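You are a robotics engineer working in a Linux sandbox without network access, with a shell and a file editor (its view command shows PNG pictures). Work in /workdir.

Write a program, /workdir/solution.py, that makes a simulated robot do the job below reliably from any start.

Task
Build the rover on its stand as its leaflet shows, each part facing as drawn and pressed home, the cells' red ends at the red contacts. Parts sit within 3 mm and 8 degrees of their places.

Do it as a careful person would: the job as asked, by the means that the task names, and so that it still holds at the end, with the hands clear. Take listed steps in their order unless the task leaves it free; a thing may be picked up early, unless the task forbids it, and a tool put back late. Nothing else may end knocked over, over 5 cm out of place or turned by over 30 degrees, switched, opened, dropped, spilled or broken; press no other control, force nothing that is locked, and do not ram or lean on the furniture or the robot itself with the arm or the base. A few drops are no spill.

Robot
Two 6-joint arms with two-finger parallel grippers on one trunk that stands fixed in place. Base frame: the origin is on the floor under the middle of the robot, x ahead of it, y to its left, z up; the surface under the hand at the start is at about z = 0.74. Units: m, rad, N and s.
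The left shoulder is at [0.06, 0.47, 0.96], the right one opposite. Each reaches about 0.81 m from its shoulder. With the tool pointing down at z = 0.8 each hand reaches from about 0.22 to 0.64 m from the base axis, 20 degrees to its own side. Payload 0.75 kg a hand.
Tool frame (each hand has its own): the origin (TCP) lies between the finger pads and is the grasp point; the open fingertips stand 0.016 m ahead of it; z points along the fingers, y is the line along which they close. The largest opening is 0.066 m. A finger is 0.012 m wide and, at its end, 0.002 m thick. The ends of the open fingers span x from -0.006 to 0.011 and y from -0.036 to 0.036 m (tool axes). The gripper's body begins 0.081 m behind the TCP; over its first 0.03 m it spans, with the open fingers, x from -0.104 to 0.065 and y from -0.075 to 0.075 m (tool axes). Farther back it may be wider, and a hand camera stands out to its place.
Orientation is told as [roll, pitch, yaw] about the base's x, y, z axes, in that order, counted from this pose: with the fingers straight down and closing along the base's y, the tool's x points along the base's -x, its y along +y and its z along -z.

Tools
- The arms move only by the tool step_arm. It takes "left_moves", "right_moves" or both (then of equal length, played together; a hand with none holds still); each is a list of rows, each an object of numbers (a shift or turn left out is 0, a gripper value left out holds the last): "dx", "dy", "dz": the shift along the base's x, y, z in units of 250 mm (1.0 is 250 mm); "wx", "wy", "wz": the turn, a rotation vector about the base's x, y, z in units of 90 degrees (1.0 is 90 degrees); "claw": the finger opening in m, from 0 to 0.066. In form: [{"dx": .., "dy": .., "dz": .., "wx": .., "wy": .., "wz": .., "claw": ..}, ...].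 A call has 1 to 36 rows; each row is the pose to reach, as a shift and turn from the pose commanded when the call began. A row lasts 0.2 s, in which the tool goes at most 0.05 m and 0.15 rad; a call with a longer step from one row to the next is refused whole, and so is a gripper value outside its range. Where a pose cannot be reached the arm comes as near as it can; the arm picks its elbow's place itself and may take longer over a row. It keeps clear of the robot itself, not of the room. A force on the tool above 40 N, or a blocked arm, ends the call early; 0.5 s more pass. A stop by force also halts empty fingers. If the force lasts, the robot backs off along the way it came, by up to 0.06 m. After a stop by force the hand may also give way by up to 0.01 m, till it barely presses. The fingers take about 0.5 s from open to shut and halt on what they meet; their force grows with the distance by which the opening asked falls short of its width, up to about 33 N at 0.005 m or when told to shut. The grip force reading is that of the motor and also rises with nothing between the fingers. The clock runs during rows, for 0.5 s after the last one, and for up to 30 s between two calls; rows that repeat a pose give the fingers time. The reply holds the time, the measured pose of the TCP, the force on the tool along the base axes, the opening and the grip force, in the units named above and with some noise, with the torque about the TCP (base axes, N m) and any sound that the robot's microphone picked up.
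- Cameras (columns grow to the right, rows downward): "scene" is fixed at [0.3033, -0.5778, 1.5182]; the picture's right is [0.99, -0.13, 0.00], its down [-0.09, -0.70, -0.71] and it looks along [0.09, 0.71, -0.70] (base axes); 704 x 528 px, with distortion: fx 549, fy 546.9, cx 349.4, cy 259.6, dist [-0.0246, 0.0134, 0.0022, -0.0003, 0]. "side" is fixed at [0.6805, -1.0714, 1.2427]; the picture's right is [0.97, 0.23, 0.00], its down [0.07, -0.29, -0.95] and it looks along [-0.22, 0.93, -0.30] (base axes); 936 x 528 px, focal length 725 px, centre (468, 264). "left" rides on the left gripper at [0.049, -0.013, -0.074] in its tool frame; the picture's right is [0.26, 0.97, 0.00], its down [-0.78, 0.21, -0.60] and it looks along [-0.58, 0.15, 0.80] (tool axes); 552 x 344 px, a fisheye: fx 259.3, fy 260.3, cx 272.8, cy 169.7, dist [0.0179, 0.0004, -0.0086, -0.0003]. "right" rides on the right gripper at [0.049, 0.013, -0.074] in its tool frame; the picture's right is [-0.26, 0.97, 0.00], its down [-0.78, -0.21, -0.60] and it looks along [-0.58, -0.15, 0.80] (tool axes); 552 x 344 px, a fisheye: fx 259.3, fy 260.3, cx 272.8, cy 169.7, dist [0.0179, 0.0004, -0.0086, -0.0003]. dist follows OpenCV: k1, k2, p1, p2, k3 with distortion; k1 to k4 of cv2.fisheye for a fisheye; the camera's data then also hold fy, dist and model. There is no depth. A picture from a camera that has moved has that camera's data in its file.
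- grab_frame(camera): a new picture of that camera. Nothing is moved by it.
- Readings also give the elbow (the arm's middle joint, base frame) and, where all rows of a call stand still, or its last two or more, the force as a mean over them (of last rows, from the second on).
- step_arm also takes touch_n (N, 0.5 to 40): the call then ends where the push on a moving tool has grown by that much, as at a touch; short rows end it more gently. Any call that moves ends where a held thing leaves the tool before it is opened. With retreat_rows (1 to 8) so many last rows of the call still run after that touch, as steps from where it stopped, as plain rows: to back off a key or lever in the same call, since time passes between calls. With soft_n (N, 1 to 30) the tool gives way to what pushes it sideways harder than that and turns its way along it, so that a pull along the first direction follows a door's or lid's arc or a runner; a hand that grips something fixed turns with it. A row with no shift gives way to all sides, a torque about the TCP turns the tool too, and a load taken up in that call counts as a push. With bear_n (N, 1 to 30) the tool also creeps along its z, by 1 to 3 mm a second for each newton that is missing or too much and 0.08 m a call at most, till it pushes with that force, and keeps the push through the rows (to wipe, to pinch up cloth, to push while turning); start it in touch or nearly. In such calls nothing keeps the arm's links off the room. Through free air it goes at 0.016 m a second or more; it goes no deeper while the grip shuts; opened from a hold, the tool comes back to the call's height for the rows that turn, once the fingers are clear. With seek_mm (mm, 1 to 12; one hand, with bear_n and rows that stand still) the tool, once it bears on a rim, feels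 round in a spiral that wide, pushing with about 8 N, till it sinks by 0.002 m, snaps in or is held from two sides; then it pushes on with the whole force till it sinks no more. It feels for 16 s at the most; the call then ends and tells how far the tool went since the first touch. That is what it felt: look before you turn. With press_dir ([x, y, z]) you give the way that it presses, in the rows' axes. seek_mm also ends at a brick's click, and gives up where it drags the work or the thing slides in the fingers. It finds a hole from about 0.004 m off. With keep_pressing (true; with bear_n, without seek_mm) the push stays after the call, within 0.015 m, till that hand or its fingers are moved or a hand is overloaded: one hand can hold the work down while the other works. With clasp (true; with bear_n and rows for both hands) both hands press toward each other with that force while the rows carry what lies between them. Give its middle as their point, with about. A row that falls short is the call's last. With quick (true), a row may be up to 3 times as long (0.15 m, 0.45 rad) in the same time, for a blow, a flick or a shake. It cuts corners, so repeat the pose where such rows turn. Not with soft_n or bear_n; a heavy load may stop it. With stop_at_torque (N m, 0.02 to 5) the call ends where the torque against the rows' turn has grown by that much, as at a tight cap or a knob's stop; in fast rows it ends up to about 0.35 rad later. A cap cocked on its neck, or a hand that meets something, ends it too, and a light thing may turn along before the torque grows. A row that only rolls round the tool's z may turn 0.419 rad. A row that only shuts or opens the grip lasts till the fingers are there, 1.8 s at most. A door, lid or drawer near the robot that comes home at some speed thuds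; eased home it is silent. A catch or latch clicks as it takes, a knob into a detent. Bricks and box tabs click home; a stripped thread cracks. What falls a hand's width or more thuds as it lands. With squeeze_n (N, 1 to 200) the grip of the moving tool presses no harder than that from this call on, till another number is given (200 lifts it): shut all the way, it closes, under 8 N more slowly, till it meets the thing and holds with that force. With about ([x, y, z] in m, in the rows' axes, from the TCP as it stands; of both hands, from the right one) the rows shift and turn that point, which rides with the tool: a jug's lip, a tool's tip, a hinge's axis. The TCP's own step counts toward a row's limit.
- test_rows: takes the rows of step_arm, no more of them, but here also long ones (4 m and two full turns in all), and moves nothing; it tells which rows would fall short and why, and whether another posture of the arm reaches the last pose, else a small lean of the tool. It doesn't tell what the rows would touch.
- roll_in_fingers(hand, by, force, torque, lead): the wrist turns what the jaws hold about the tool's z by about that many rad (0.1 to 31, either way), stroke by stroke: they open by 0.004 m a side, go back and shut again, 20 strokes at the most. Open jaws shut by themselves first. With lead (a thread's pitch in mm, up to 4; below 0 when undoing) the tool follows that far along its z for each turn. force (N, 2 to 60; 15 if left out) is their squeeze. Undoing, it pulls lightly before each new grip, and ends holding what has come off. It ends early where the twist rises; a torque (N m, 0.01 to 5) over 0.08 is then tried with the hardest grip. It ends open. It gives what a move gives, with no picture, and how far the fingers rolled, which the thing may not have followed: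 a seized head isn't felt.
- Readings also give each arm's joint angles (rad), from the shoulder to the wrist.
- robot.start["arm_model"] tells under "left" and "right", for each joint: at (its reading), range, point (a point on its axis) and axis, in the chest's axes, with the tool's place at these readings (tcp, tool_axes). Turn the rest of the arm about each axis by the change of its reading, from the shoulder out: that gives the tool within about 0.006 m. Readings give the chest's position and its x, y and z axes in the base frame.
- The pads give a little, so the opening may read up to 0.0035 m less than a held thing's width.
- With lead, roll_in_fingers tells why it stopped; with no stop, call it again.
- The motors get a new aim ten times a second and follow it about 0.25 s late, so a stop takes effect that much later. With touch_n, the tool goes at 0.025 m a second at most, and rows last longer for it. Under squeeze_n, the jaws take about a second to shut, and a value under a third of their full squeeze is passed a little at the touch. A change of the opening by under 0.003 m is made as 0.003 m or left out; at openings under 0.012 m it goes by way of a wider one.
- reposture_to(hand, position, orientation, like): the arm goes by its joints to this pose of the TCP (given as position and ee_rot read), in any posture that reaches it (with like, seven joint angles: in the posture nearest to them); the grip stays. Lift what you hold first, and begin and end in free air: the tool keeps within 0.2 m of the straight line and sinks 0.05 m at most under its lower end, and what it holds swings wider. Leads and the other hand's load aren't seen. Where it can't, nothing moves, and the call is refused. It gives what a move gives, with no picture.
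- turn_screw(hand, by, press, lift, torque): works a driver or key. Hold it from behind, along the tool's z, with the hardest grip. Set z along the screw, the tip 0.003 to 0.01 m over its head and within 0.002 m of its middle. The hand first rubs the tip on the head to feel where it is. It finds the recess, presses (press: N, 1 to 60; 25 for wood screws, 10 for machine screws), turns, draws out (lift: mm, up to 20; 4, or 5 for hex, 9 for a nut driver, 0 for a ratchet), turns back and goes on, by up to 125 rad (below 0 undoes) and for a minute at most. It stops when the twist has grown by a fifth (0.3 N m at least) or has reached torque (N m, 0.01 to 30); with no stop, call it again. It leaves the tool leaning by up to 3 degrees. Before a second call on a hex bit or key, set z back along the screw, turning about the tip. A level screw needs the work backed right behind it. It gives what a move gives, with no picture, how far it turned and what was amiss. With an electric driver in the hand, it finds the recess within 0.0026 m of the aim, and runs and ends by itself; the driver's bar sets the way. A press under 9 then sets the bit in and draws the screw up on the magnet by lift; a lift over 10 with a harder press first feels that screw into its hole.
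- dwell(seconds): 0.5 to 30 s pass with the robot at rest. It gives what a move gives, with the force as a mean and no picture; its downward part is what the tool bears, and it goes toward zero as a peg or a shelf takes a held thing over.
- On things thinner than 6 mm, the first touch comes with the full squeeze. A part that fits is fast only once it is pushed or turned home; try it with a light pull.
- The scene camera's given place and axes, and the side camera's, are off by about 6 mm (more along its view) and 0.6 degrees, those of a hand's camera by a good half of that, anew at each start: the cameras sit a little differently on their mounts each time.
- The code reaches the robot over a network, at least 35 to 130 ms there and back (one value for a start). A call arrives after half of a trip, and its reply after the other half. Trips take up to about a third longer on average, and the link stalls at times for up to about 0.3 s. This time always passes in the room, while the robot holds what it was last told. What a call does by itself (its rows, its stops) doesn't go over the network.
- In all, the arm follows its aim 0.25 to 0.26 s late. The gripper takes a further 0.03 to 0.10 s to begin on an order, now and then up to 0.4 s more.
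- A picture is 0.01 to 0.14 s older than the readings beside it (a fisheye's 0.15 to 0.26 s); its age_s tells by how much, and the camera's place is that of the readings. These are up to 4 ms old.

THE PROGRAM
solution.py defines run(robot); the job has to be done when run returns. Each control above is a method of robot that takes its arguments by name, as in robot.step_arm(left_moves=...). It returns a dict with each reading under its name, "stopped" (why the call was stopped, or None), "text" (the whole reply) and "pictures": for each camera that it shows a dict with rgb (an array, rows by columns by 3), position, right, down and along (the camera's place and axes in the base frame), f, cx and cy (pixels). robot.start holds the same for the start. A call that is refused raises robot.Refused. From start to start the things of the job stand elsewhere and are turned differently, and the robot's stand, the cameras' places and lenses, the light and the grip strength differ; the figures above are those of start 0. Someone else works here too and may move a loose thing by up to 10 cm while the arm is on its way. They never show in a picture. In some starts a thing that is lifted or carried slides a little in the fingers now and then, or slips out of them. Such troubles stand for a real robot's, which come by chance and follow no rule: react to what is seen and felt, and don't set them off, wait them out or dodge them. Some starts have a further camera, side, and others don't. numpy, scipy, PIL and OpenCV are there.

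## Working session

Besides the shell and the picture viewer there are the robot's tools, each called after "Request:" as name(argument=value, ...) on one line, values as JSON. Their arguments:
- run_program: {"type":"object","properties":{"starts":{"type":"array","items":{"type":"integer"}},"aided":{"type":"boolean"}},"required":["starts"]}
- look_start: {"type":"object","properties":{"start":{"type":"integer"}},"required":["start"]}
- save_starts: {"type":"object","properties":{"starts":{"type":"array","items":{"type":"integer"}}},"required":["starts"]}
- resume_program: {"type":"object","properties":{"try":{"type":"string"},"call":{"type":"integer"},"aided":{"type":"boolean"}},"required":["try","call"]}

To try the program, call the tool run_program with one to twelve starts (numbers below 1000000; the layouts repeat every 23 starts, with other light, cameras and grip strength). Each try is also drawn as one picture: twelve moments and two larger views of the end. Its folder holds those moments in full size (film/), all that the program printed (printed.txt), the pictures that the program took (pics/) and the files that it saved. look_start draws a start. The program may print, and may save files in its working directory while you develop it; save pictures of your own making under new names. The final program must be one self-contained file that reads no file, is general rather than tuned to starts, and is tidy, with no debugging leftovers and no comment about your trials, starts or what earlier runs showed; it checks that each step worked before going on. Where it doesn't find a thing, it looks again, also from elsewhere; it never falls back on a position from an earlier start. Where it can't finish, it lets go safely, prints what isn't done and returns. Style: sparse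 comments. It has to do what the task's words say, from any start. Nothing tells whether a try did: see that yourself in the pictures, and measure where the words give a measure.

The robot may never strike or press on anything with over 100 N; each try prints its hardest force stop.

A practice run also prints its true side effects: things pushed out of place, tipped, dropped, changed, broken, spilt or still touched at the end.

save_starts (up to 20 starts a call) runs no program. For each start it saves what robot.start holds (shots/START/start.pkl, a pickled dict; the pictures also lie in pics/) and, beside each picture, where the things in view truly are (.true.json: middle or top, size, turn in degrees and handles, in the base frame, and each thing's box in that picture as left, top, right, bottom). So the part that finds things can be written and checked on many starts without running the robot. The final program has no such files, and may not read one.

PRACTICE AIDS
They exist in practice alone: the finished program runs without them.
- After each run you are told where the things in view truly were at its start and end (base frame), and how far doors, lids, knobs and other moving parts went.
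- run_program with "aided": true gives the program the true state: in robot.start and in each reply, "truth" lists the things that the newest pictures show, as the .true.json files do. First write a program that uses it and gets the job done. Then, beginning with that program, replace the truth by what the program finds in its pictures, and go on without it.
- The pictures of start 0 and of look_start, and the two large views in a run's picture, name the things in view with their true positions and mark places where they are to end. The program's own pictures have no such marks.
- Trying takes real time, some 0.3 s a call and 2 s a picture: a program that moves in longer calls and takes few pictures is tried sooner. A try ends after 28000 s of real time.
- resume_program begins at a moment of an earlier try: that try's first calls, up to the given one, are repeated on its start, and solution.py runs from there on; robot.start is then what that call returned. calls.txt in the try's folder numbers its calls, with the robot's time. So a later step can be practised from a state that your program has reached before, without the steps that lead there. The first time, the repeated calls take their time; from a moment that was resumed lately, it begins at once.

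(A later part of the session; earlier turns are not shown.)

```bash
cd /workdir && wc -l src/*.py && cat src/i_plan.py
```

```text
   262 src/a_geom.py
    21 src/a_zcolours.py
    72 src/b_kin.py
   178 src/c_models.py
   377 src/d_vis.py
   318 src/e_arm.py
   299 src/f_bench.py
   192 src/g_parts.py
   191 src/h_search.py
   261 src/i_plan.py
   469 src/j_build.py
  2640 total


# ---------------------------------------------------------------- planning

HANDOVER, RELAY, DETOUR, SKEW = 6.0, 5.0, 25.0, 0.14
SKEWS = [(0, 0)], [(15, 0), (-15, 0), (0, 12), (0, -12)], [(a, b) for a in (-24, 0, 24) for b in (-18, 0, 18) if a or b]
OPEN, RELEASE, STANDOFF, STROKE_GAP, PLATE = 9.0, 4.0, 35.0, 9.0, 4.5
BACK = pose((0, 0, -STANDOFF))


def hardship(arm, Ts, widths, opening, obstacles, also=(), slack=0.0):
    """How awkward and how tight each tool pose is; inf where it, or it shifted in these ways, can't be taken."""
    shape = Ts.shape[:-2]
    Ts, widths = Ts.reshape(-1, 4, 4), np.broadcast_to(widths, shape).ravel()
    index = np.flatnonzero(Ts[:, 2, 3] - 110 * Ts[:, 2, 2] > 25)
    cost, q = np.full(len(Ts), np.inf), np.zeros((len(Ts), 6))
    q[index], cost[index] = arm.strain(Ts[index])
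    for shift in also:
        index = np.flatnonzero(np.isfinite(cost))
        cost[index] += 0.2 * arm.strain(poses(Ts[index, :3, 3] + shift, Ts[index, :3, :3]))[1]
    for T in arm.shunned:
        cost += 3 * np.exp(-(length(Ts[:, :3, 3] - T[:3, 3]) / 25) ** 2 - 2 * ((Ts[:, :3, :3] - T[:3, :3]) ** 2).sum((1, 2)))
    room = np.full(len(Ts), 5.0)
    for extra in (None, *{opening, 0}):
        index = np.flatnonzero(np.isfinite(cost) & (room > 0))
        for k in np.array_split(index, len(index) // 3000 + 1):
            spheres = arm.limb(q[k]) if extra is None else hand_at(Ts[k], widths[k] + extra, arm.side)
            room[k] = np.minimum(room[k], clearance(obstacles, *spheres, 5) + slack)
    return (cost + tightness(room)).reshape(shape)


def skewed(Ts, skew):
    """Tool poses turned about their pads, by angles about the vertical and about the level line across the jaws."""
    R = about(2, np.full(Ts.shape[:-2], skew[0] * DEG))
    if skew[1]:
        across = unit(np.cross(Ts[..., :3, 1], EZ)).reshape(-1, 3)
        R = R @ Rotation.from_rotvec(across * skew[1] * DEG).as_matrix().reshape(R.shape)
    R = R @ Ts[..., :3, :3]
    return poses(Ts[..., :3, :3] @ PAD + Ts[..., :3, 3] - R @ PAD, R)


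def touches(arm, spots, costs, way, obstacles, avoid=None):
    """Tool poses that press the shut fingertips on one of the spots, the points that touch and the costs; best first."""
    R = np.array([swing(EZ, d) for d in sphere_points(400) if d @ way > 0.4])[:, None] @ about(2, np.arange(12) * np.pi / 6)
    R = np.tile(R.reshape(-1, 3, 3), (len(spots), 1, 1))
    spots, costs = (np.repeat(x, len(R) // len(x), 0) for x in (spots, costs))
    tips = (1.8, 0, 16) + (4.9, 2.1, 0) * np.clip(6 * way @ R, -1, 1)
    Ts = poses(spots - (R @ tips[..., None])[..., 0], R)
    costs = costs + (np.arccos(np.clip(R[..., 2] @ way, -1, 1)) / (45 * DEG)) ** 2
    costs += hardship(arm, poses(Ts[:, :3, 3] - 3 * way, R), 0.0, 0, obstacles, [-30 * way, 25 * way])
    some = np.flatnonzero(np.isfinite(costs))
    if avoid and len(some):
        room = np.minimum(*(sphere_gap(*spheres, *avoid) for spheres in (hand_at(Ts[some], 0.0, arm.side), arm.limb(arm.strain(Ts[some])[0]))))
        costs[some] += 3 * tightness((room - 15) / 25 + 0.2)
    some = np.argsort(costs)[:np.isfinite(costs).sum()]
    return Ts[some], tips[some], costs[some]


class Plan:
    """What each grasp of a part costs each arm on the way to its goal, regrasps included.

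    The goal is one of several poses of the part; in this plain plan, any place on the mat."""

    def __init__(self, bench, part):
        self.bench, self.part, self.kind, self.grasps, self.sweeps = bench, part, part.kind, part.kind.grasps, 0
        self.values = {arm: self.ending(arm, self.grasps.Ts, self.grasps.widths).min(1) for arm in bench.arms}

    def ending(self, arm, Gs, widths, slack=0.0):
        """The cost of bringing the part to each of its goals with each grasp."""
        return np.minimum(lying_cost(self.kind, Gs, widths), RELAY)[:, None]

    def things(self, *but):
        return [body for body in self.bench.obstacles(self.part, *but) if body[0] is not BENCH]

    def worth(self, arm):
        return self.values[arm] + self.grasps.costs

    def takers(self, arm, G, width):
        """Grasps with which the other arm could take the part over: costs, indices and poses in the part's frame."""
        taker, grasps, symmetries = self.bench.other(arm), self.grasps, self.kind.symmetries
        index = grasps.best(self.worth(taker), 600 // len(symmetries))
        index = np.union1d(index, np.argsort(self.worth(taker))[:600 // len(symmetries)])
        Gs, index = (symmetries @ grasps.Ts[index, None]).reshape(-1, 4, 4), index.repeat(len(symmetries))
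        facing = Gs[:, :3, 2] @ G[:3, 2]
        cost = HANDOVER + self.worth(taker)[index] + 1.5 * (1 + facing) ** 2
        keep = np.flatnonzero(np.isfinite(cost) & (facing < 0.3))
        keep = keep[np.argsort(cost[keep])[:250]]
        mine, sizes = hand_at(np.array([G, G]), np.array([width - 2, width + RELEASE]), arm.side)
        room = sphere_gap(*hand_at(Gs[keep], grasps.widths[index[keep]] + OPEN / 2, taker.side), mine.reshape(-1, 3), np.tile(sizes, 2) + 2)
        cost = cost[keep] + tightness(room / 3)
        order = np.argsort(cost)[:np.isfinite(cost).sum()]
        return cost[order], index[keep[order]], Gs[keep[order]]

    def lying_value(self):
        return RELAY + min((self.worth(arm) + self.grasps.laying).min() for arm in self.values)

    def sweep(self, favourites):
        """Allows for one more regrasp."""
        lying, updates = self.lying_value(), {}
        for arm, values in self.values.items():
            updates[arm] = np.minimum(values, lying + self.grasps.laying)
            spread = self.grasps.best(self.grasps.costs + self.grasps.laying, 24)
            for k in np.union1d(self.grasps.best(favourites[arm], 24), spread):
                if updates[arm][k] > HANDOVER + self.worth(self.bench.other(arm)).min():
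                    updates[arm][k] = self.takers(arm, self.grasps.Ts[k], self.grasps.widths[k])[0].min(initial=updates[arm][k])
        self.values, self.sweeps = updates, self.sweeps + 1

    def reaching(self, arm, Ts, widths, opening):
        """What it costs to bring the open fingers from the standoff to each tool pose."""
        obstacles, widths = self.bench.obstacles(self.part), np.broadcast_to(widths, Ts.shape[:-2])
        cost = hardship(arm, Ts, widths, opening, obstacles, [25 * EZ], self.bench.leeway)
        for share in (1, 0.4):
            ok = np.isfinite(cost)
            cost[ok] += 0.2 * hardship(arm, Ts[ok] @ pose(share * BACK[:3, 3]), widths[ok] + opening, 0, obstacles, (), self.bench.leeway)
        return cost

    def picking(self, arm, T, index, skew=(0, 0)):
        """What it costs to take the part from pose T with these grasps, in each of its like poses."""
        Ts = skewed(T @ self.kind.symmetries @ self.grasps.Ts[index, None], skew)
        cost = self.reaching(arm, Ts, self.grasps.widths[index, None], OPEN + 0.3 * np.abs(skew).sum())
        return cost + 1 + Ts[..., 2, 2] + SKEW * np.abs(skew) @ (1, 1.5)

    def hidden(self, arm, T):
        """The share of the part that the hand's camera can't see from the standoff of a tool pose."""
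        eye = (T @ BACK @ arm.mount)[:3, 3]
        sight = apply(self.part.T, self.kind.skin) - eye
        return np.mean(cast(self.bench.bodies(self.part), eye, unit(sight))[0] < length(sight) - 3)

    def picks(self):
        """The ways to pick the part up, best first: cost, arm, grasp, its width and its skew."""
        everything, found = np.arange(len(self.grasps.Ts)), []
        for skews in SKEWS:
            if min((cost.min() for *_, cost in found), default=np.inf) > 3:
                found += [(arm, skew, self.picking(arm, self.part.T, everything, skew)) for arm in self.values for skew in skews]
        favourites = {arm: np.min([cost.min(1) for other, _, cost in found if other is arm], 0) + self.grasps.costs for arm in self.values}
        least = min(favourites[arm].min() for arm in self.values) + min(self.worth(arm).min() for arm in self.values)
        while self.sweeps < 3 and min((favourites[arm] + self.values[arm]).min() for arm in self.values) > least + RELAY * (self.sweeps + 1) + 3 * self.sweeps:
            self.sweep(favourites)
        ways = []
        for arm, skew, cost in found:
            # A grasp with no known way onward still gets the part out to where it can be laid down.
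            total = cost + np.minimum(self.worth(arm), self.grasps.costs + DETOUR)[:, None]
            for k in self.grasps.best(total.min(1), 12):
                for like in np.argsort(total[k])[:np.isfinite(total[k]).sum()][:7:3]:
                    ways.append((total[k, like], arm, self.kind.symmetries[like] @ self.grasps.Ts[k], self.grasps.widths[k], skew))
        ways = [(cost + 8 * self.hidden(arm, skewed(self.part.T @ G, skew)) ** 2, arm, G, width, skew)
                for cost, arm, G, width, skew in sorted(ways, key=lambda way: way[0])[:60]]
        return sorted(ways, key=lambda way: way[0])

    def meetings(self, arm, G, width):
        """Poses of the part in the air at which the other arm can take it, with that arm's grasp; best first."""
        taker, obstacles, found = self.bench.other(arm), self.bench.obstacles(self.part), []
        costs, index, Gs = self.takers(arm, G, width)
        middle = (arm.chain.shoulder + taker.chain.shoulder) / 2 * (1, 1, 0)
        Ts = poses(middle + RANDOM.uniform((230, -200, 70), (380, 200, 260), (6000, 3)), Rotation.random(6000, random_state=RANDOM).as_matrix())
        Ts = Ts @ pose(-apply(G, PAD))
        own = arm.strain(Ts @ G)[1] + (Ts @ G)[:, 2, 3] / 200
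        Ts, own = Ts[np.isfinite(own)], own[np.isfinite(own)]
        for k in np.sort(np.unique(self.grasps.family[index], return_index=True)[1])[:6]:
            wide = self.grasps.widths[index[k]]
            cost = costs[k] + own + taker.strain(Ts @ Gs[k])[1] + taker.strain(Ts @ Gs[k] @ BACK)[1]
            some = np.argsort(cost)[:min(60, np.isfinite(cost).sum())]
            for hand, grasp, gap in ((arm, G, width), (taker, Gs[k], wide)):
                centres, radii = hand_at(Ts[some] @ grasp, gap + OPEN, hand.side)
                cost[some] += tightness(clearance(obstacles, centres, radii + 25) / 10) + hardship(hand, Ts[some] @ grasp @ BACK, gap, OPEN, obstacles)
            found += [(cost[j], Ts[j], Gs[k], wide) for j in some if np.isfinite(cost[j])]
        return sorted(found, key=lambda way: way[0])

    def lay_downs(self, arm, G, width, flat=True):
        """Costs of leaving the part on a free spot of the mat, on its safe side or on any, and these poses."""
        kind, spots = self.kind, RANDOM.uniform((-165, -360, 0), (250, 360, 0), (900, 3))
        spots = spots[clearance(self.things(), spots[:, None] + 5 * EZ, np.ones(1), 80) > self.part.shape.radius + 8]
        spots = spots[RANDOM.integers(len(spots), size=3000)]
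        if flat:
            Ts = poses(spots, about(2, RANDOM.uniform(0, 2 * np.pi, len(spots)))) @ kind.lying
            Ts = Ts @ kind.symmetries[RANDOM.integers(len(kind.symmetries), size=len(Ts))]
        else:
            Ts = kind.laid(Rotation.random(len(spots), random_state=RANDOM).as_matrix(), spots)
        lifts = RANDOM.choice((0, 2.5), len(Ts))
        cost = lifts / 2 + self.reaching(arm, poses(Ts[:, :3, 3] + np.outer(lifts, EZ), Ts[:, :3, :3]) @ G, width, OPEN)
        cost += np.maximum(np.abs(spots[:, :2] - (20, 0)) - (140, 290), 0).sum(1) / 30 + np.maximum(self.bench.remoteness(spots) - 570, 0) / 30
        cost += (not flat) * (Ts[:, 2, :3] @ kind.centre + Ts[:, 2, 3]) / 3
        return cost[np.isfinite(cost)][:300], Ts[np.isfinite(cost)][:300]

    def relays(self, arm, G, width):
        """Poses on the mat in which to leave the part for a better grasp, with their costs; best first."""
        cost, Ts = self.lay_downs(arm, G, width)
        onward = np.full(len(Ts), np.inf)
        for taker in self.values:
            index = self.grasps.best(self.worth(taker) + self.grasps.laying, 12)
            tools = Ts[:, None, None] @ self.kind.symmetries @ self.grasps.Ts[index, None]
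            rough = taker.strain(tools)[1] + 2 * (1 + tools[..., 2, 2]) + np.where(tools[..., 2, 2] < -0.6, 0, np.inf)
            rough = (rough.min(2) + self.worth(taker)[index]).min(1, initial=np.inf)
            for j in np.argsort(cost + rough)[:min(12, np.isfinite(rough).sum())]:
                onward[j] = min(onward[j], (self.picking(taker, Ts[j], index).min(1) + self.worth(taker)[index]).min())
        cost = RELAY + cost + onward
        return [(cost[j], Ts[j]) for j in np.argsort(cost)[:np.isfinite(cost).sum()]]


class Seating(Plan):
    """The goals are the part's like poses in its seat."""

    def __init__(self, bench, part, seat):
        self.seat, self.goals = seat, part.kind.symmetries
        super().__init__(bench, part)

    def ending(self, arm, Gs, widths, slack=0.0):
        seat, goal = self.seat, self.bench.rover @ self.seat.T
        Ts = goal @ self.goals @ Gs[:, None]
        reach = Ts[..., :3, :3] @ PAD + Ts[..., :3, 3] - apply(goal, self.kind.tip)
        moment, lean = np.cross(reach, seat.push), np.arccos(np.clip(Ts[..., :3, 2] @ seat.push, -1, 1))
        cost = (0.1 * np.abs((moment * Ts[..., :3, 1]).sum(-1)) + 0.04 * length(moment) + (lean / (48 * DEG)) ** 2
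                + 0.03 * np.maximum(np.abs(reach @ seat.push) - 30, 0))
        shifts = [-(seat.depth + 25) * seat.push, (10 - 15 * seat.push[2]) * seat.push]
        return cost + hardship(arm, Ts, widths[:, None], RELEASE, self.bench.obstacles(self.part), shifts, slack + self.bench.leeway / 2)


class Raking(Plan):
    """The goals are strokes in which a long part, stood on end, pushes another one to where it is easier to take."""

    def __init__(self, bench, stick, part):
        self.bench, self.part, self.goals, self.costs = bench, stick, [], []
        things, strokes = self.things(part), []
        for angle, distance in itertools.product(np.arange(24) * 15 * DEG, (35, 60, 90)):
            strokes += self.strokes(part, things, rot(angle * EZ), distance)
        for cost, T, way in sorted(strokes, key=lambda stroke: stroke[0] + 2 * RANDOM.random()):
            if len(self.goals) < 48 and sum(unit(way) @ unit(other) > 0.9 for _, other in self.goals) < 16:
                path = apply(T, stick.skin) + 4 * EZ + np.linspace(0, 1, 8)[:, None, None] * way
                if clearance(things, path, np.ones(len(stick.skin)), 8).min() > 3:
                    self.goals.append((T, way))
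                    self.costs.append(cost)
        if not self.goals:
            raise Trouble(f"the {part.name} can't be raked in")
        super().__init__(bench, stick)

    def strokes(self, part, things, heading, distance):
        """Costs, first poses and shifts of the stick that push a part so far along a heading."""
        shape, way, across = self.part.shape, heading[:, 0], heading[:, 1]
        skin, centre = apply(part.T, part.skin) - self.bench.sunk(part) * EZ, apply(part.T, part.kind.centre) * (1, 1, 0)
        shifts = [distance * way + 45 * EZ] + [k * way + 2.5 * EZ for k in range(distance, 14, -10)]
        room, end = clearance(things, skin + np.array(shifts)[:, None], np.ones(len(skin)), 40), centre + distance * way
        if room.min() < 0 or (np.abs(end[:2] - (50, 0)) > (220, 390)).any():
            return
        cost = max(self.bench.remoteness(end) - 580, 0) / 15 + 40 / (room[:2].min() + 5)
        behind, axis = ((centre - skin) @ way).max() + STROKE_GAP, np.eye(3)[shape.half.argmax()]
        for foot, spin, tilt in itertools.product((-axis, axis), range(4), (0, 25)):
            R = rot(-tilt * DEG * EY) @ heading @ rot(spin * np.pi / 2 * EZ) @ swing(foot, -EZ)
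            points = shape.points @ R.T
            sole = points[points[:, 2] < points[:, 2].min() + 8] @ heading
            toe = heading @ (sole[:, 0].max() + behind, (sole[:, 1].min() + sole[:, 1].max()) / 2, sole[:, 2].min())
            for floor in (0, PLATE)[:1 + (skin[:, 2].max() > 2 * PLATE + 1)]:
                yield cost + 15 / np.ptp(sole[:, 1]) + tilt / 25 + floor / 3, pose(centre + floor * EZ - toe, R), (STROKE_GAP + distance) * way

    def ending(self, arm, Gs, widths, slack=0.0):
        starts, ways = map(np.array, zip(*self.goals))
        cost = np.tile(self.costs, (len(Gs), 1))
        for share in (0, 1, 0.5):
            g, k = np.nonzero(np.isfinite(cost))
            Ts = poses(starts[k, :3, 3] + share * ways[k], starts[k, :3, :3]) @ Gs[g]
            cost[g, k] += hardship(arm, Ts, widths[g], 0, self.bench.obstacles(self.part), [35 * EZ], slack - 3) / 2
        return cost
```

```bash
cd /workdir && cat src/j_build.py
```

```text
# ---------------------------------------------------------------- handling parts

class OutOfReach(Trouble):
    """No hand can get its fingers round a part."""


STEPS, FAR, STICKS = 18, 660, ("mast", "bumper", "wheel")


class Handler(Finder):
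    """Picks parts up, regrasps them and sets them down."""

    @staticmethod
    def held(part):
        return part.holder.tool @ part.grip

    @staticmethod
    def close_on(arm, part, seen, G, width, skew=(0, 0)):
        """From the standoff: moves the fingers round a part seen at this pose and shuts them; gives the grip."""
        T = skewed(seen @ G, skew)
        if not arm.glide(T @ pose((0, 0, -15)), 0.3) or arm.creep(T, PAD, T[:3, 2], 7) > 2.5:
            raise Trouble(f"the fingers can't get round the {part.name}")
        error = between(pose(PAD), inv(G) @ inv(seen) @ arm.tool @ pose(PAD)) * (1, 0, 1, 0, 1, 0)
        arm.grip(0)
        dbg("closed", part.name, error[[0, 2]], "gap %.1f of %.1f" % (arm.gap, width), arm.reading("grasp_force"))
        if not max(0.9 * width - 2.5, 0.15) < arm.gap < width + 3:
            raise Trouble(f"the {part.name} isn't between the fingers")
        return inv(G @ nudged(pose(PAD), error) @ pose(-PAD))

    def let_go(self, arm, T):
        """Opens the fingers as far as there is room, leaving their part at pose T, and draws the hand back."""
        part, opening = arm.load, arm.gap + np.array([16, 12, 9, 6.0])
        arm.load = part.holder = None
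        roomy = clearance(self.obstacles(part), *hand_at(np.array([arm.tool] * 4), opening, arm.side)) > 1
        part.T = T
        arm.grip(opening[roomy.argmax() if roomy.any() else -1])
        self.withdraw(arm)

    def withdraw(self, arm):
        tool = arm.tool
        ways = [STANDOFF * unit(k * EZ - tool[:3, 2]) for k in (0, 0.4, 1, 3)]
        rooms = [self.room(arm, np.array([arm.joints(shifted(tool, way * k)) for k in (0.25, 0.5, 1)])).min()
                 if np.isfinite(arm.strain(shifted(tool, way)[None])[1][0]) else -np.inf for way in ways]
        arm.glide(shifted(tool, ways[np.argmax(np.minimum(rooms, 1) - np.arange(4) * 0.3)]), 0.2)

    def fetch(self, plan, lift=30 * EZ):
        """Picks a part up from where it was just examined."""
        part = plan.part
        seen, part.T = part.T, shifted(part.T, -self.sunk(part) * EZ)
        for cost, arm, G, width, skew in plan.picks()[:10]:
            self.park(self.other(arm))
            T, opening = skewed(part.T @ G, skew), width + OPEN + 0.3 * np.abs(skew).sum()
            route = self.route(arm, arm.joints(T @ BACK), opening)
            dbg("pick", part.name, arm.name, "cost %.1f" % cost, skew, width, G[:3, 2], apply(G, PAD), "sunk %.1f" % (seen - part.T)[2, 3], "" if route else "NO ROUTE")
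            if route:
                break
        else:
            raise OutOfReach(f"the {part.name} can't be reached")
        try:
            if not arm.follow(route, claw=opening):
                raise Trouble("the arm was stopped on its way")
            seen, score = self.match(part, seen, [self.look(arm, part)], (2, 2, 1), (2, 2, 4))
            if score < FAINTEST:
                raise Trouble(f"the {part.name} isn't where it was seen")
            part.grip = self.close_on(arm, part, seen, G, width, skew)
        except Trouble:
            arm.shunned.append(T)
            arm.grip(opening)
            self.withdraw(arm)
            raise
        arm.load, part.holder, part.width, part.likeness = part, arm, width, score
        arm.glide(shifted(arm.tool, lift), 0.2)
        try:
            self.check_grip(arm)
        except Missing:
            arm.shunned.append(T)
            raise

    def check_grip(self, arm, witness=None):
        """Looks at how the part sits in the fingers, with the other hand's camera too if that is the witness."""
        part = arm.load
        pictures = [self.look(hand, part) for hand in (witness, arm) if hand]
        pictures, tool = [p for p in pictures[:-1] if p.sighted] + pictures[-1:], arm.tool
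        alone, T = len(pictures) == 1, tool @ part.grip
        seen, score = self.match(part, T, pictures, (2, 0.5, 1.5) if alone else 2.5, (2, 6, 2) if alone else (3, 6, 3), tool[:3, :3])
        if score < 0.6 * part.likeness or not alone:
            wider = self.match(part, T, pictures, (6, 1.5, 6), (6, 25, 6), tool[:3, :3])
            seen, score = wider if wider[1] > score + 0.1 else (seen, score)
        dbg("grip" if alone else "watch", part.name, "%.2f" % score, "gap %.1f" % arm.gap, ang(between(part.grip @ pose(part.kind.tip), inv(tool) @ seen @ pose(part.kind.tip))), "BLIND" * bool(witness and alone))
        if arm.gap < 0.6 and (part.width > 3 or score < FAINTEST):
            part.T, self.jolted = T, True
            arm.load = part.holder = None
            raise Missing(part, "has slipped out")
        if score > 0.1:
            part.grip, part.likeness = inv(tool) @ seen, score if alone else part.likeness

    def carry(self, arm, T):
        """Brings the held part to a pose."""
        self.travel(arm, arm.joints(T @ inv(arm.load.grip)), pace=0.7)
        self.check_grip(arm)

    def hand_over(self, giver, T, G, width):
        part, taker = giver.load, self.other(giver)
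        self.carry(giver, T)
        self.travel(taker, taker.joints(self.held(part) @ G @ BACK), width + OPEN)
        seen, score = self.match(part, self.held(part), [self.look(taker, part)], 2, 2)
        try:
            if score < FAINTEST:
                raise Trouble(f"the {taker.name} hand can't make out the {part.name}")
            grip = self.close_on(taker, part, seen, G, width)
        except Trouble:
            taker.grip(width + OPEN)
            taker.glide(taker.tool @ BACK, 0.3)
            raise
        giver.grip(part.width + OPEN)
        giver.load, taker.load = None, part
        part.holder, part.grip, part.width, part.likeness = taker, grip, width, score
        giver.glide(giver.tool @ BACK, 0.2)
        giver.glide(giver.tool @ BACK)
        self.park(giver)
        self.check_grip(taker)

    def set_down(self, arm, T):
        part = arm.load
        self.carry(arm, shifted(T, 30 * EZ))
        arm.glide(shifted(T, 8 * EZ) @ inv(part.grip), 0.3)
        arm.creep(shifted(T, -1.5 * EZ) @ inv(part.grip), apply(part.grip, part.shape.middle), -EZ)
        self.let_go(arm, self.held(part))

    def put_aside(self, arm):
        plan = Plan(self, arm.load)
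        self.park(self.other(arm))
        for flat in (True, False):
            costs, Ts = plan.lay_downs(arm, inv(arm.load.grip), arm.load.width, flat)
            if len(costs):
                return self.set_down(arm, Ts[costs.argmin()])
        raise Trouble(f"no place to leave the {arm.load.name}")

    def forward(self, plan, finish):
        """Finishes a plan with the grasp that holds the part, or has it grasped anew where that is the better way."""
        part = plan.part
        arm, G = part.holder, inv(part.grip)
        direct = plan.ending(arm, G[None], np.array([part.width]), 1.5)[0]
        ways = [(direct.min(), finish, [plan.goals[direct.argmin()]])]
        if direct.min() > RELAY:
            for _ in range(3):
                ways += [(cost, self.hand_over, rest) for cost, *rest in plan.meetings(arm, G, part.width)[:1]]
                ways += [(cost, self.set_down, rest) for cost, *rest in plan.relays(arm, G, part.width)[:1]]
                if min(way[0] for way in ways) < np.inf:
                    break
                plan.sweep({arm: plan.grasps.costs for arm in self.arms})
        cost, action, arguments = min(ways, key=lambda way: way[0])
        dbg("next", part.name, arm.name, [(getattr(way[1], "__name__", "finish"), round(float(way[0]), 1)) for way in ways])
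        if np.isinf(cost):
            return self.put_aside(arm)
        self.park(self.other(arm))
        return action(arm, *arguments)

    def persist(self, name, step, near=(0, 0, 0)):
        """Repeats a step on a loose part until it succeeds, with a little less room to spare after each setback."""
        setbacks, shaken, reason = 0, False, f"the {name} isn't in place"
        for arm in self.arms:
            arm.shunned = []
        for _ in range(STEPS):
            spare, self.leeway = [part for part in self.parts if part.name == name and not part.seat], min(setbacks / 2, 2)
            part = min(spare, key=lambda part: -1 if part.holder else np.inf if part.T is None else length(part.middle - near))
            if part.T is None:
                self.search(spare)
                continue
            try:
                for arm in self.arms:
                    if arm.load and shaken:
                        self.check_grip(arm)
                    if arm.load not in (None, part):
                        self.put_aside(arm)
                shaken = False
                if step(part):
                    return
            except Missing as trouble:
                dbg("!!", trouble)
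                spot, trouble.part.T, reason = trouble.part.middle, None, trouble
                self.survey(spot)
            except Trouble as trouble:
                dbg("!!", trouble)
                setbacks, shaken, reason = setbacks + 1, True, trouble
        raise Trouble(reason)

    # ------------------------------------------------------------ parts that lie too far away

    def stroke(self, arm, goal):
        """Feels for the mat with the end of the held part and draws it along just above."""
        (start, way), stick = goal, arm.load
        self.carry(arm, shifted(start, 35 * EZ))
        T, feet = start @ inv(stick.grip), apply(start, stick.kind.corners)
        foot = apply(inv(T), feet[feet[:, 2].argmin()])
        height = min(cast(self.bodies(), corner + EZ, -EZ[None])[0][0] - 1 for corner in feet)
        if not arm.glide(shifted(T, 10 * EZ), 0.3):
            raise Trouble("the arm was stopped on its way")
        arm.creep(shifted(T, -(height + 4) * EZ), foot, -EZ)
        arm.ease(foot, -EZ)
        T = shifted(arm.tool, (height + 1.5) * EZ)
        dbg("stroke", stick.name, arm.name, way, "height %.1f" % apply(arm.tool, foot)[2])
        drawn = arm.glide(T, 0.1) and arm.glide(shifted(T, way), 0.12)
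        arm.glide(shifted(arm.tool, 35 * EZ - 5 * unit(way)), 0.2)
        return drawn

    def rake(self, part):
        """Pushes a part toward the robot with a long one."""
        def cost(stick):
            with contextlib.suppress(Trouble):
                return min((way[0] for way in Raking(self, stick, part).picks()), default=np.inf)
            return np.inf

        def step(stick):
            if not stick.holder:
                self.examine(stick)
                return self.fetch(Raking(self, stick, part))
            return self.forward(Raking(self, stick, part), stroke)

        def stroke(arm, goal):
            drawn = self.stroke(arm, goal)
            part.T = shifted(part.T, goal[1] - STROKE_GAP * unit(goal[1]))
            return drawn

        sticks = {other.name: other for other in self.parts if other.name in STICKS and other.T is not None and not other.seat and other is not part}
        costs = {name: cost(stick) for name, stick in sticks.items()}
        dbg("rake", part.name, part.middle, costs)
        if min(costs.values(), default=np.inf) >= DETOUR:
            raise Trouble(f"the {part.name} can't be reached")
        self.persist(min(costs, key=costs.get), step)

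    def obtain(self, plan):
        """Picks a part up, or rakes it in where no hand gets to it."""
        try:
            self.fetch(plan)
        except OutOfReach:
            if self.remoteness(plan.part.middle) < FAR and self.leeway < 1.5:
                raise
            self.rake(plan.part)

    def bring_near(self, part):
        if part.holder:
            self.put_aside(part.holder)
        elif self.remoteness(part.middle) > FAR:
            self.examine(part)
            self.obtain(Plan(self, part))
        return not part.holder and self.remoteness(part.middle) <= FAR and not any(arm.load for arm in self.arms)


# ---------------------------------------------------------------- building

# Steps of push and of the rubbing force across it, in newtons.
FEELING = (6, 0), (7, 1.5), (7, 2.5), (7, 2.5), (8, 3.5)
PRESSING = (13, 0), (19, 0), (24, 0), (28, 0), (28, 2), (28, 3)
HOLDING = 11
FOOTING = (-65.7, 80.3)
RESTS = np.array([(74, 0), (42.6, 7), (42.6, -7), (13.1, 0), (-26.9, 10), (-26.9, -10)])


class Builder(Handler):
    """Sets the parts in and presses them home."""

    def place(self, seat, like, height=0.0):
        return shifted(self.rover @ seat.T @ like, -height * seat.push)

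    def touch(self, arm, spots, costs, way, avoid=None):
        """Sets the shut fingertips on the best of these spots; gives the point of the tool that touches."""
        Ts, tips, costs = touches(arm, spots, costs, way, self.obstacles(), avoid)
        for T, tip, cost in zip(Ts[:40:4], tips[::4], costs[::4]):
            route = self.route(arm, arm.joints(shifted(T, -30 * way)), 0)
            if route and arm.follow(route, claw=0):
                self.look(arm)
                dbg("touch", arm.name, apply(T, tip), T[:3, 2], "cost %.1f" % cost)
                if arm.glide(shifted(T, -8 * way), 0.3):
                    arm.creep(shifted(T, 5 * way), tip, way, 5)
                    return tip
        raise Trouble(f"the {arm.name} hand finds no way to press")

    def lift_off(self, arm, point, way):
        arm.ease(point, way)
        arm.glide(shifted(arm.tool, -30 * way), 0.2)

    def swept(self, arm, seat):
        """Spheres that fill the room which an arm takes as it works at a seat."""
        tools = [shifted(arm.tool, k * seat.push) for k in (-20, 0, seat.depth + 12)]
        centres, radii = self.bulk(arm, np.array([arm.joints(T) for T in tools]))
        return centres.reshape(-1, 3), np.tile(radii, len(tools))

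    @contextlib.contextmanager
    def steadied(self, worker, seat):
        """Holds the chassis down with the other hand where a push on this seat could tip it."""
        arm, x, tip = self.other(worker), (self.rover @ seat.T)[0, 3], None
        if not FOOTING[0] < x < FOOTING[1] - 5:
            spots = apply(self.rover, np.c_[RESTS, np.full(len(RESTS), 200)])
            spots[:, 2] -= [cast(self.bodies(), spot + (0, 2, 0), -EZ[None])[0][0] for spot in spots]
            reach = np.maximum(spots[:, 0] - FOOTING[0] if x < 0 else FOOTING[1] - spots[:, 0], 1)
            try:
                tip = self.touch(arm, spots, (130 / reach) ** 2, -EZ, self.swept(worker, seat))
            except Trouble:
                dbg("no hold")
                if x < FOOTING[0] - 5:
                    raise
        try:
            for _ in range(2 * (tip is not None)):
                arm.bear(HOLDING, tip, -EZ)
            yield
        finally:
            if tip is not None:
                self.lift_off(arm, tip, -EZ)

    def watch(self, arm, seat, eyes):
        """Looks at the held part from a second side too, another one than the last of these eyes."""
        part, helper = arm.load, self.other(arm)
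        marks = apply(self.held(part), np.vstack([part.skin[:6], [part.kind.tip] * 3]))
        with contextlib.suppress(Trouble):
            self.go_to_view(helper, marks, 160 + part.shape.radius / 3, elevation=35, but=[part],
                            unlike=[(arm.tool @ arm.mount)[:3, 3]] + eyes[-1:], avoid=self.swept(arm, seat))
            eyes.append((helper.tool @ helper.mount)[:3, 3])
            dbg("  eyes", length(eyes[-1] - marks.mean(0)), np.degrees(np.arccos(unit(eyes[-1] - marks.mean(0)) @ unit((arm.tool @ arm.mount)[:3, 3] - marks.mean(0)))))
        self.check_grip(arm, helper)

    def line_up(self, arm, seat, like, eyes):
        """Holds the part just off its socket."""
        part = arm.load
        for again in (False, True, True):
            if not arm.glide(self.place(seat, like, seat.depth + 10) @ inv(part.grip), 0.2):
                raise Trouble("the arm was stopped on its way")
            grip = part.grip
            if again:
                self.check_grip(arm, self.other(arm))
            else:
                self.watch(arm, seat, eyes)
            if (np.array(part.kind.gap(grip, part.grip)) < (2.5, 2.5 * DEG)).all():
                return

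    def drive(self, arm, seat, goal):
        """Feels for the socket and, once the part stands in it, presses it in."""
        part, snaps, way = arm.load, self.link.snaps, seat.push
        point, target = apply(part.grip, part.kind.tip), apply(goal, part.kind.tip)

        def errors():
            error = target - apply(arm.tool, point)
            dbg("  feel", -error, "push %.1f" % arm.push(way), arm.force)
            return error @ way, error - (error @ way) * way

        arm.creep(goal @ inv(part.grip), point, way, seat.depth)
        left, aside = errors()
        for force, rub in FEELING:
            if left > seat.inside and length(aside) < 5 and self.link.snaps == snaps:
                arm.bear(force, point, way, rub, unit(aside) * np.clip(1.5 * length(aside) - 0.8, 0, 2.5))
                left, aside = errors()
        if left < seat.inside + 1.4 and length(aside) < 3.5:
            self.press(arm, point, way, left, snaps)
        arm.ease(point, way)

    def press(self, arm, point, way, travel, snaps):
        """Pushes ever harder until a part has snapped home since that count, or gives way where it shouldn't."""
        begin, self.jolted = apply(arm.tool, point), True
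        for force, rub in PRESSING:
            moved = apply(arm.tool, point) - begin
            if self.link.snaps > snaps or length(np.cross(moved, way)) > 5 or moved @ way > travel + 3 + 0.2 * arm.push(way):
                break
            arm.bear(force, point, way, rub)
            dbg("  press", apply(arm.tool, point) - begin, "push %.1f" % arm.push(way), arm.force, self.link.snaps - snaps)

    def perched(self, part, seat, T):
        """Whether a part at pose T stands in its socket."""
        goal = self.place(seat, pose())
        error = apply(T, part.kind.tip) - apply(goal, part.kind.tip)
        return (part.kind.gap(T, goal)[1] < 8 * DEG and length(np.cross(error, seat.push)) < 2.2
                and -3 < -error @ seat.push < seat.inside + 0.5)

    def settle(self, part, seat):
        part.seat, part.T = seat, self.place(seat, pose())

    def insert(self, seat, arm, like):
        """Sets the held part in its socket and lets go once it has snapped home or stands there safely."""
        part, snaps, eyes = arm.load, self.link.snaps, []
        part.pressed = 0
        self.carry(arm, self.place(seat, like, seat.depth + 25))
        for attempt in range(3):
            self.line_up(arm, seat, like, eyes)
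            dbg("peck", part.name, attempt)
            try:
                with self.steadied(arm, seat):
                    self.drive(arm, seat, shifted(self.place(seat, like), 0.5 * attempt * unit(np.cross(seat.push, RANDOM.normal(size=3)))))
            except Trouble as trouble:
                dbg("!", trouble)
                arm.ease(PAD, seat.push)
            if self.link.snaps == snaps:
                self.watch(arm, seat, eyes)
                dbg("unsnapped", part.name, ang(between(self.place(seat, like) @ pose(part.kind.tip), self.held(part) @ pose(part.kind.tip))))
            if self.link.snaps > snaps or self.perched(part, seat, self.held(part)):
                self.let_go(arm, self.held(part))
                if self.link.snaps > snaps:
                    self.settle(part, seat)
                self.look(arm)
                dbg_after(self, arm, part, seat, like)
                return
            arm.glide(shifted(arm.tool, -(seat.depth + 5) * seat.push), 0.1)
        arm.shunned.append(self.place(seat, like) @ inv(part.grip))
        raise Trouble(f"the {part.name} doesn't go in")

    def press_home(self, part, seat):
        """Presses a part that stands in its socket home with the fingertips."""
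        goal, snaps = self.place(seat, pose()), self.link.snaps
        height = (apply(goal, part.kind.tip) - apply(part.T, part.kind.tip)) @ seat.push
        spots, costs = apply(goal, seat.tops) - height * seat.push, np.zeros(len(seat.tops))
        arm = min(self.arms, key=lambda arm: touches(arm, spots, costs, seat.push, self.obstacles())[2].min(initial=99))
        self.park(self.other(arm))
        part.pressed += 1
        tip = self.touch(arm, spots, costs, seat.push)
        arm.shunned.append(arm.tool)
        try:
            with self.steadied(arm, seat):
                self.press(arm, tip, seat.push, max(height, 0) + 1, snaps)
        finally:
            self.lift_off(arm, tip, seat.push)
            if self.link.snaps > snaps:
                self.settle(part, seat)
        self.look(arm)
        dbg("pressed home", part.name, bool(part.seat), "%.1f" % height)

    def advance(self, seat, part):
        """Takes a part one step toward its seat; True once it is home."""
        if part.holder:
            self.forward(Seating(self, part, seat), functools.partial(self.insert, seat))
            return bool(part.seat)
        self.examine(part)
        shift, turn = part.kind.gap(part.T, self.place(seat, pose()))
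        dbg("lies", part.name, "%.1f %.1f" % (shift, turn / DEG), part.pressed)
        if not self.perched(part, seat, part.T):
            self.obtain(Seating(self, part, seat))
        elif part.pressed < 2:
            self.press_home(part, seat)
        elif shift < 2 and turn < 4 * DEG:
            self.settle(part, seat)
        else:
            self.fetch(Seating(self, part, seat), -(seat.depth + 12) * seat.push)
        return bool(part.seat)

    def fill(self, seat):
        if seat.name == "bumper":
            # The bumper is the best rake for the mast, so the mast comes near while the bumper is still loose.
            with contextlib.suppress(Trouble):
                self.persist("mast", self.bring_near)
        self.persist(seat.name, functools.partial(self.advance, seat), seat.T[:3, 3])

    def finish(self):
        """Lays down whatever is still held and takes the hands away."""
        for arm in sorted(self.arms, key=lambda arm: bool(arm.load)):
            with contextlib.suppress(Trouble):
                if arm.load:
                    self.put_aside(arm)
            with contextlib.suppress(Trouble):
                self.park(arm)


def run(robot):
    builder = Builder(robot, [Part(seat.name) for seat in SEATS])
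    try:
        builder.survey(pictures=builder.set_up())
        for seat in SEATS:
            builder.fill(seat)
    except Trouble as trouble:
        print(f"Not finished: {trouble}. Not in place:", ", ".join(part.name for part in builder.parts if not part.seat))
    builder.finish()
```

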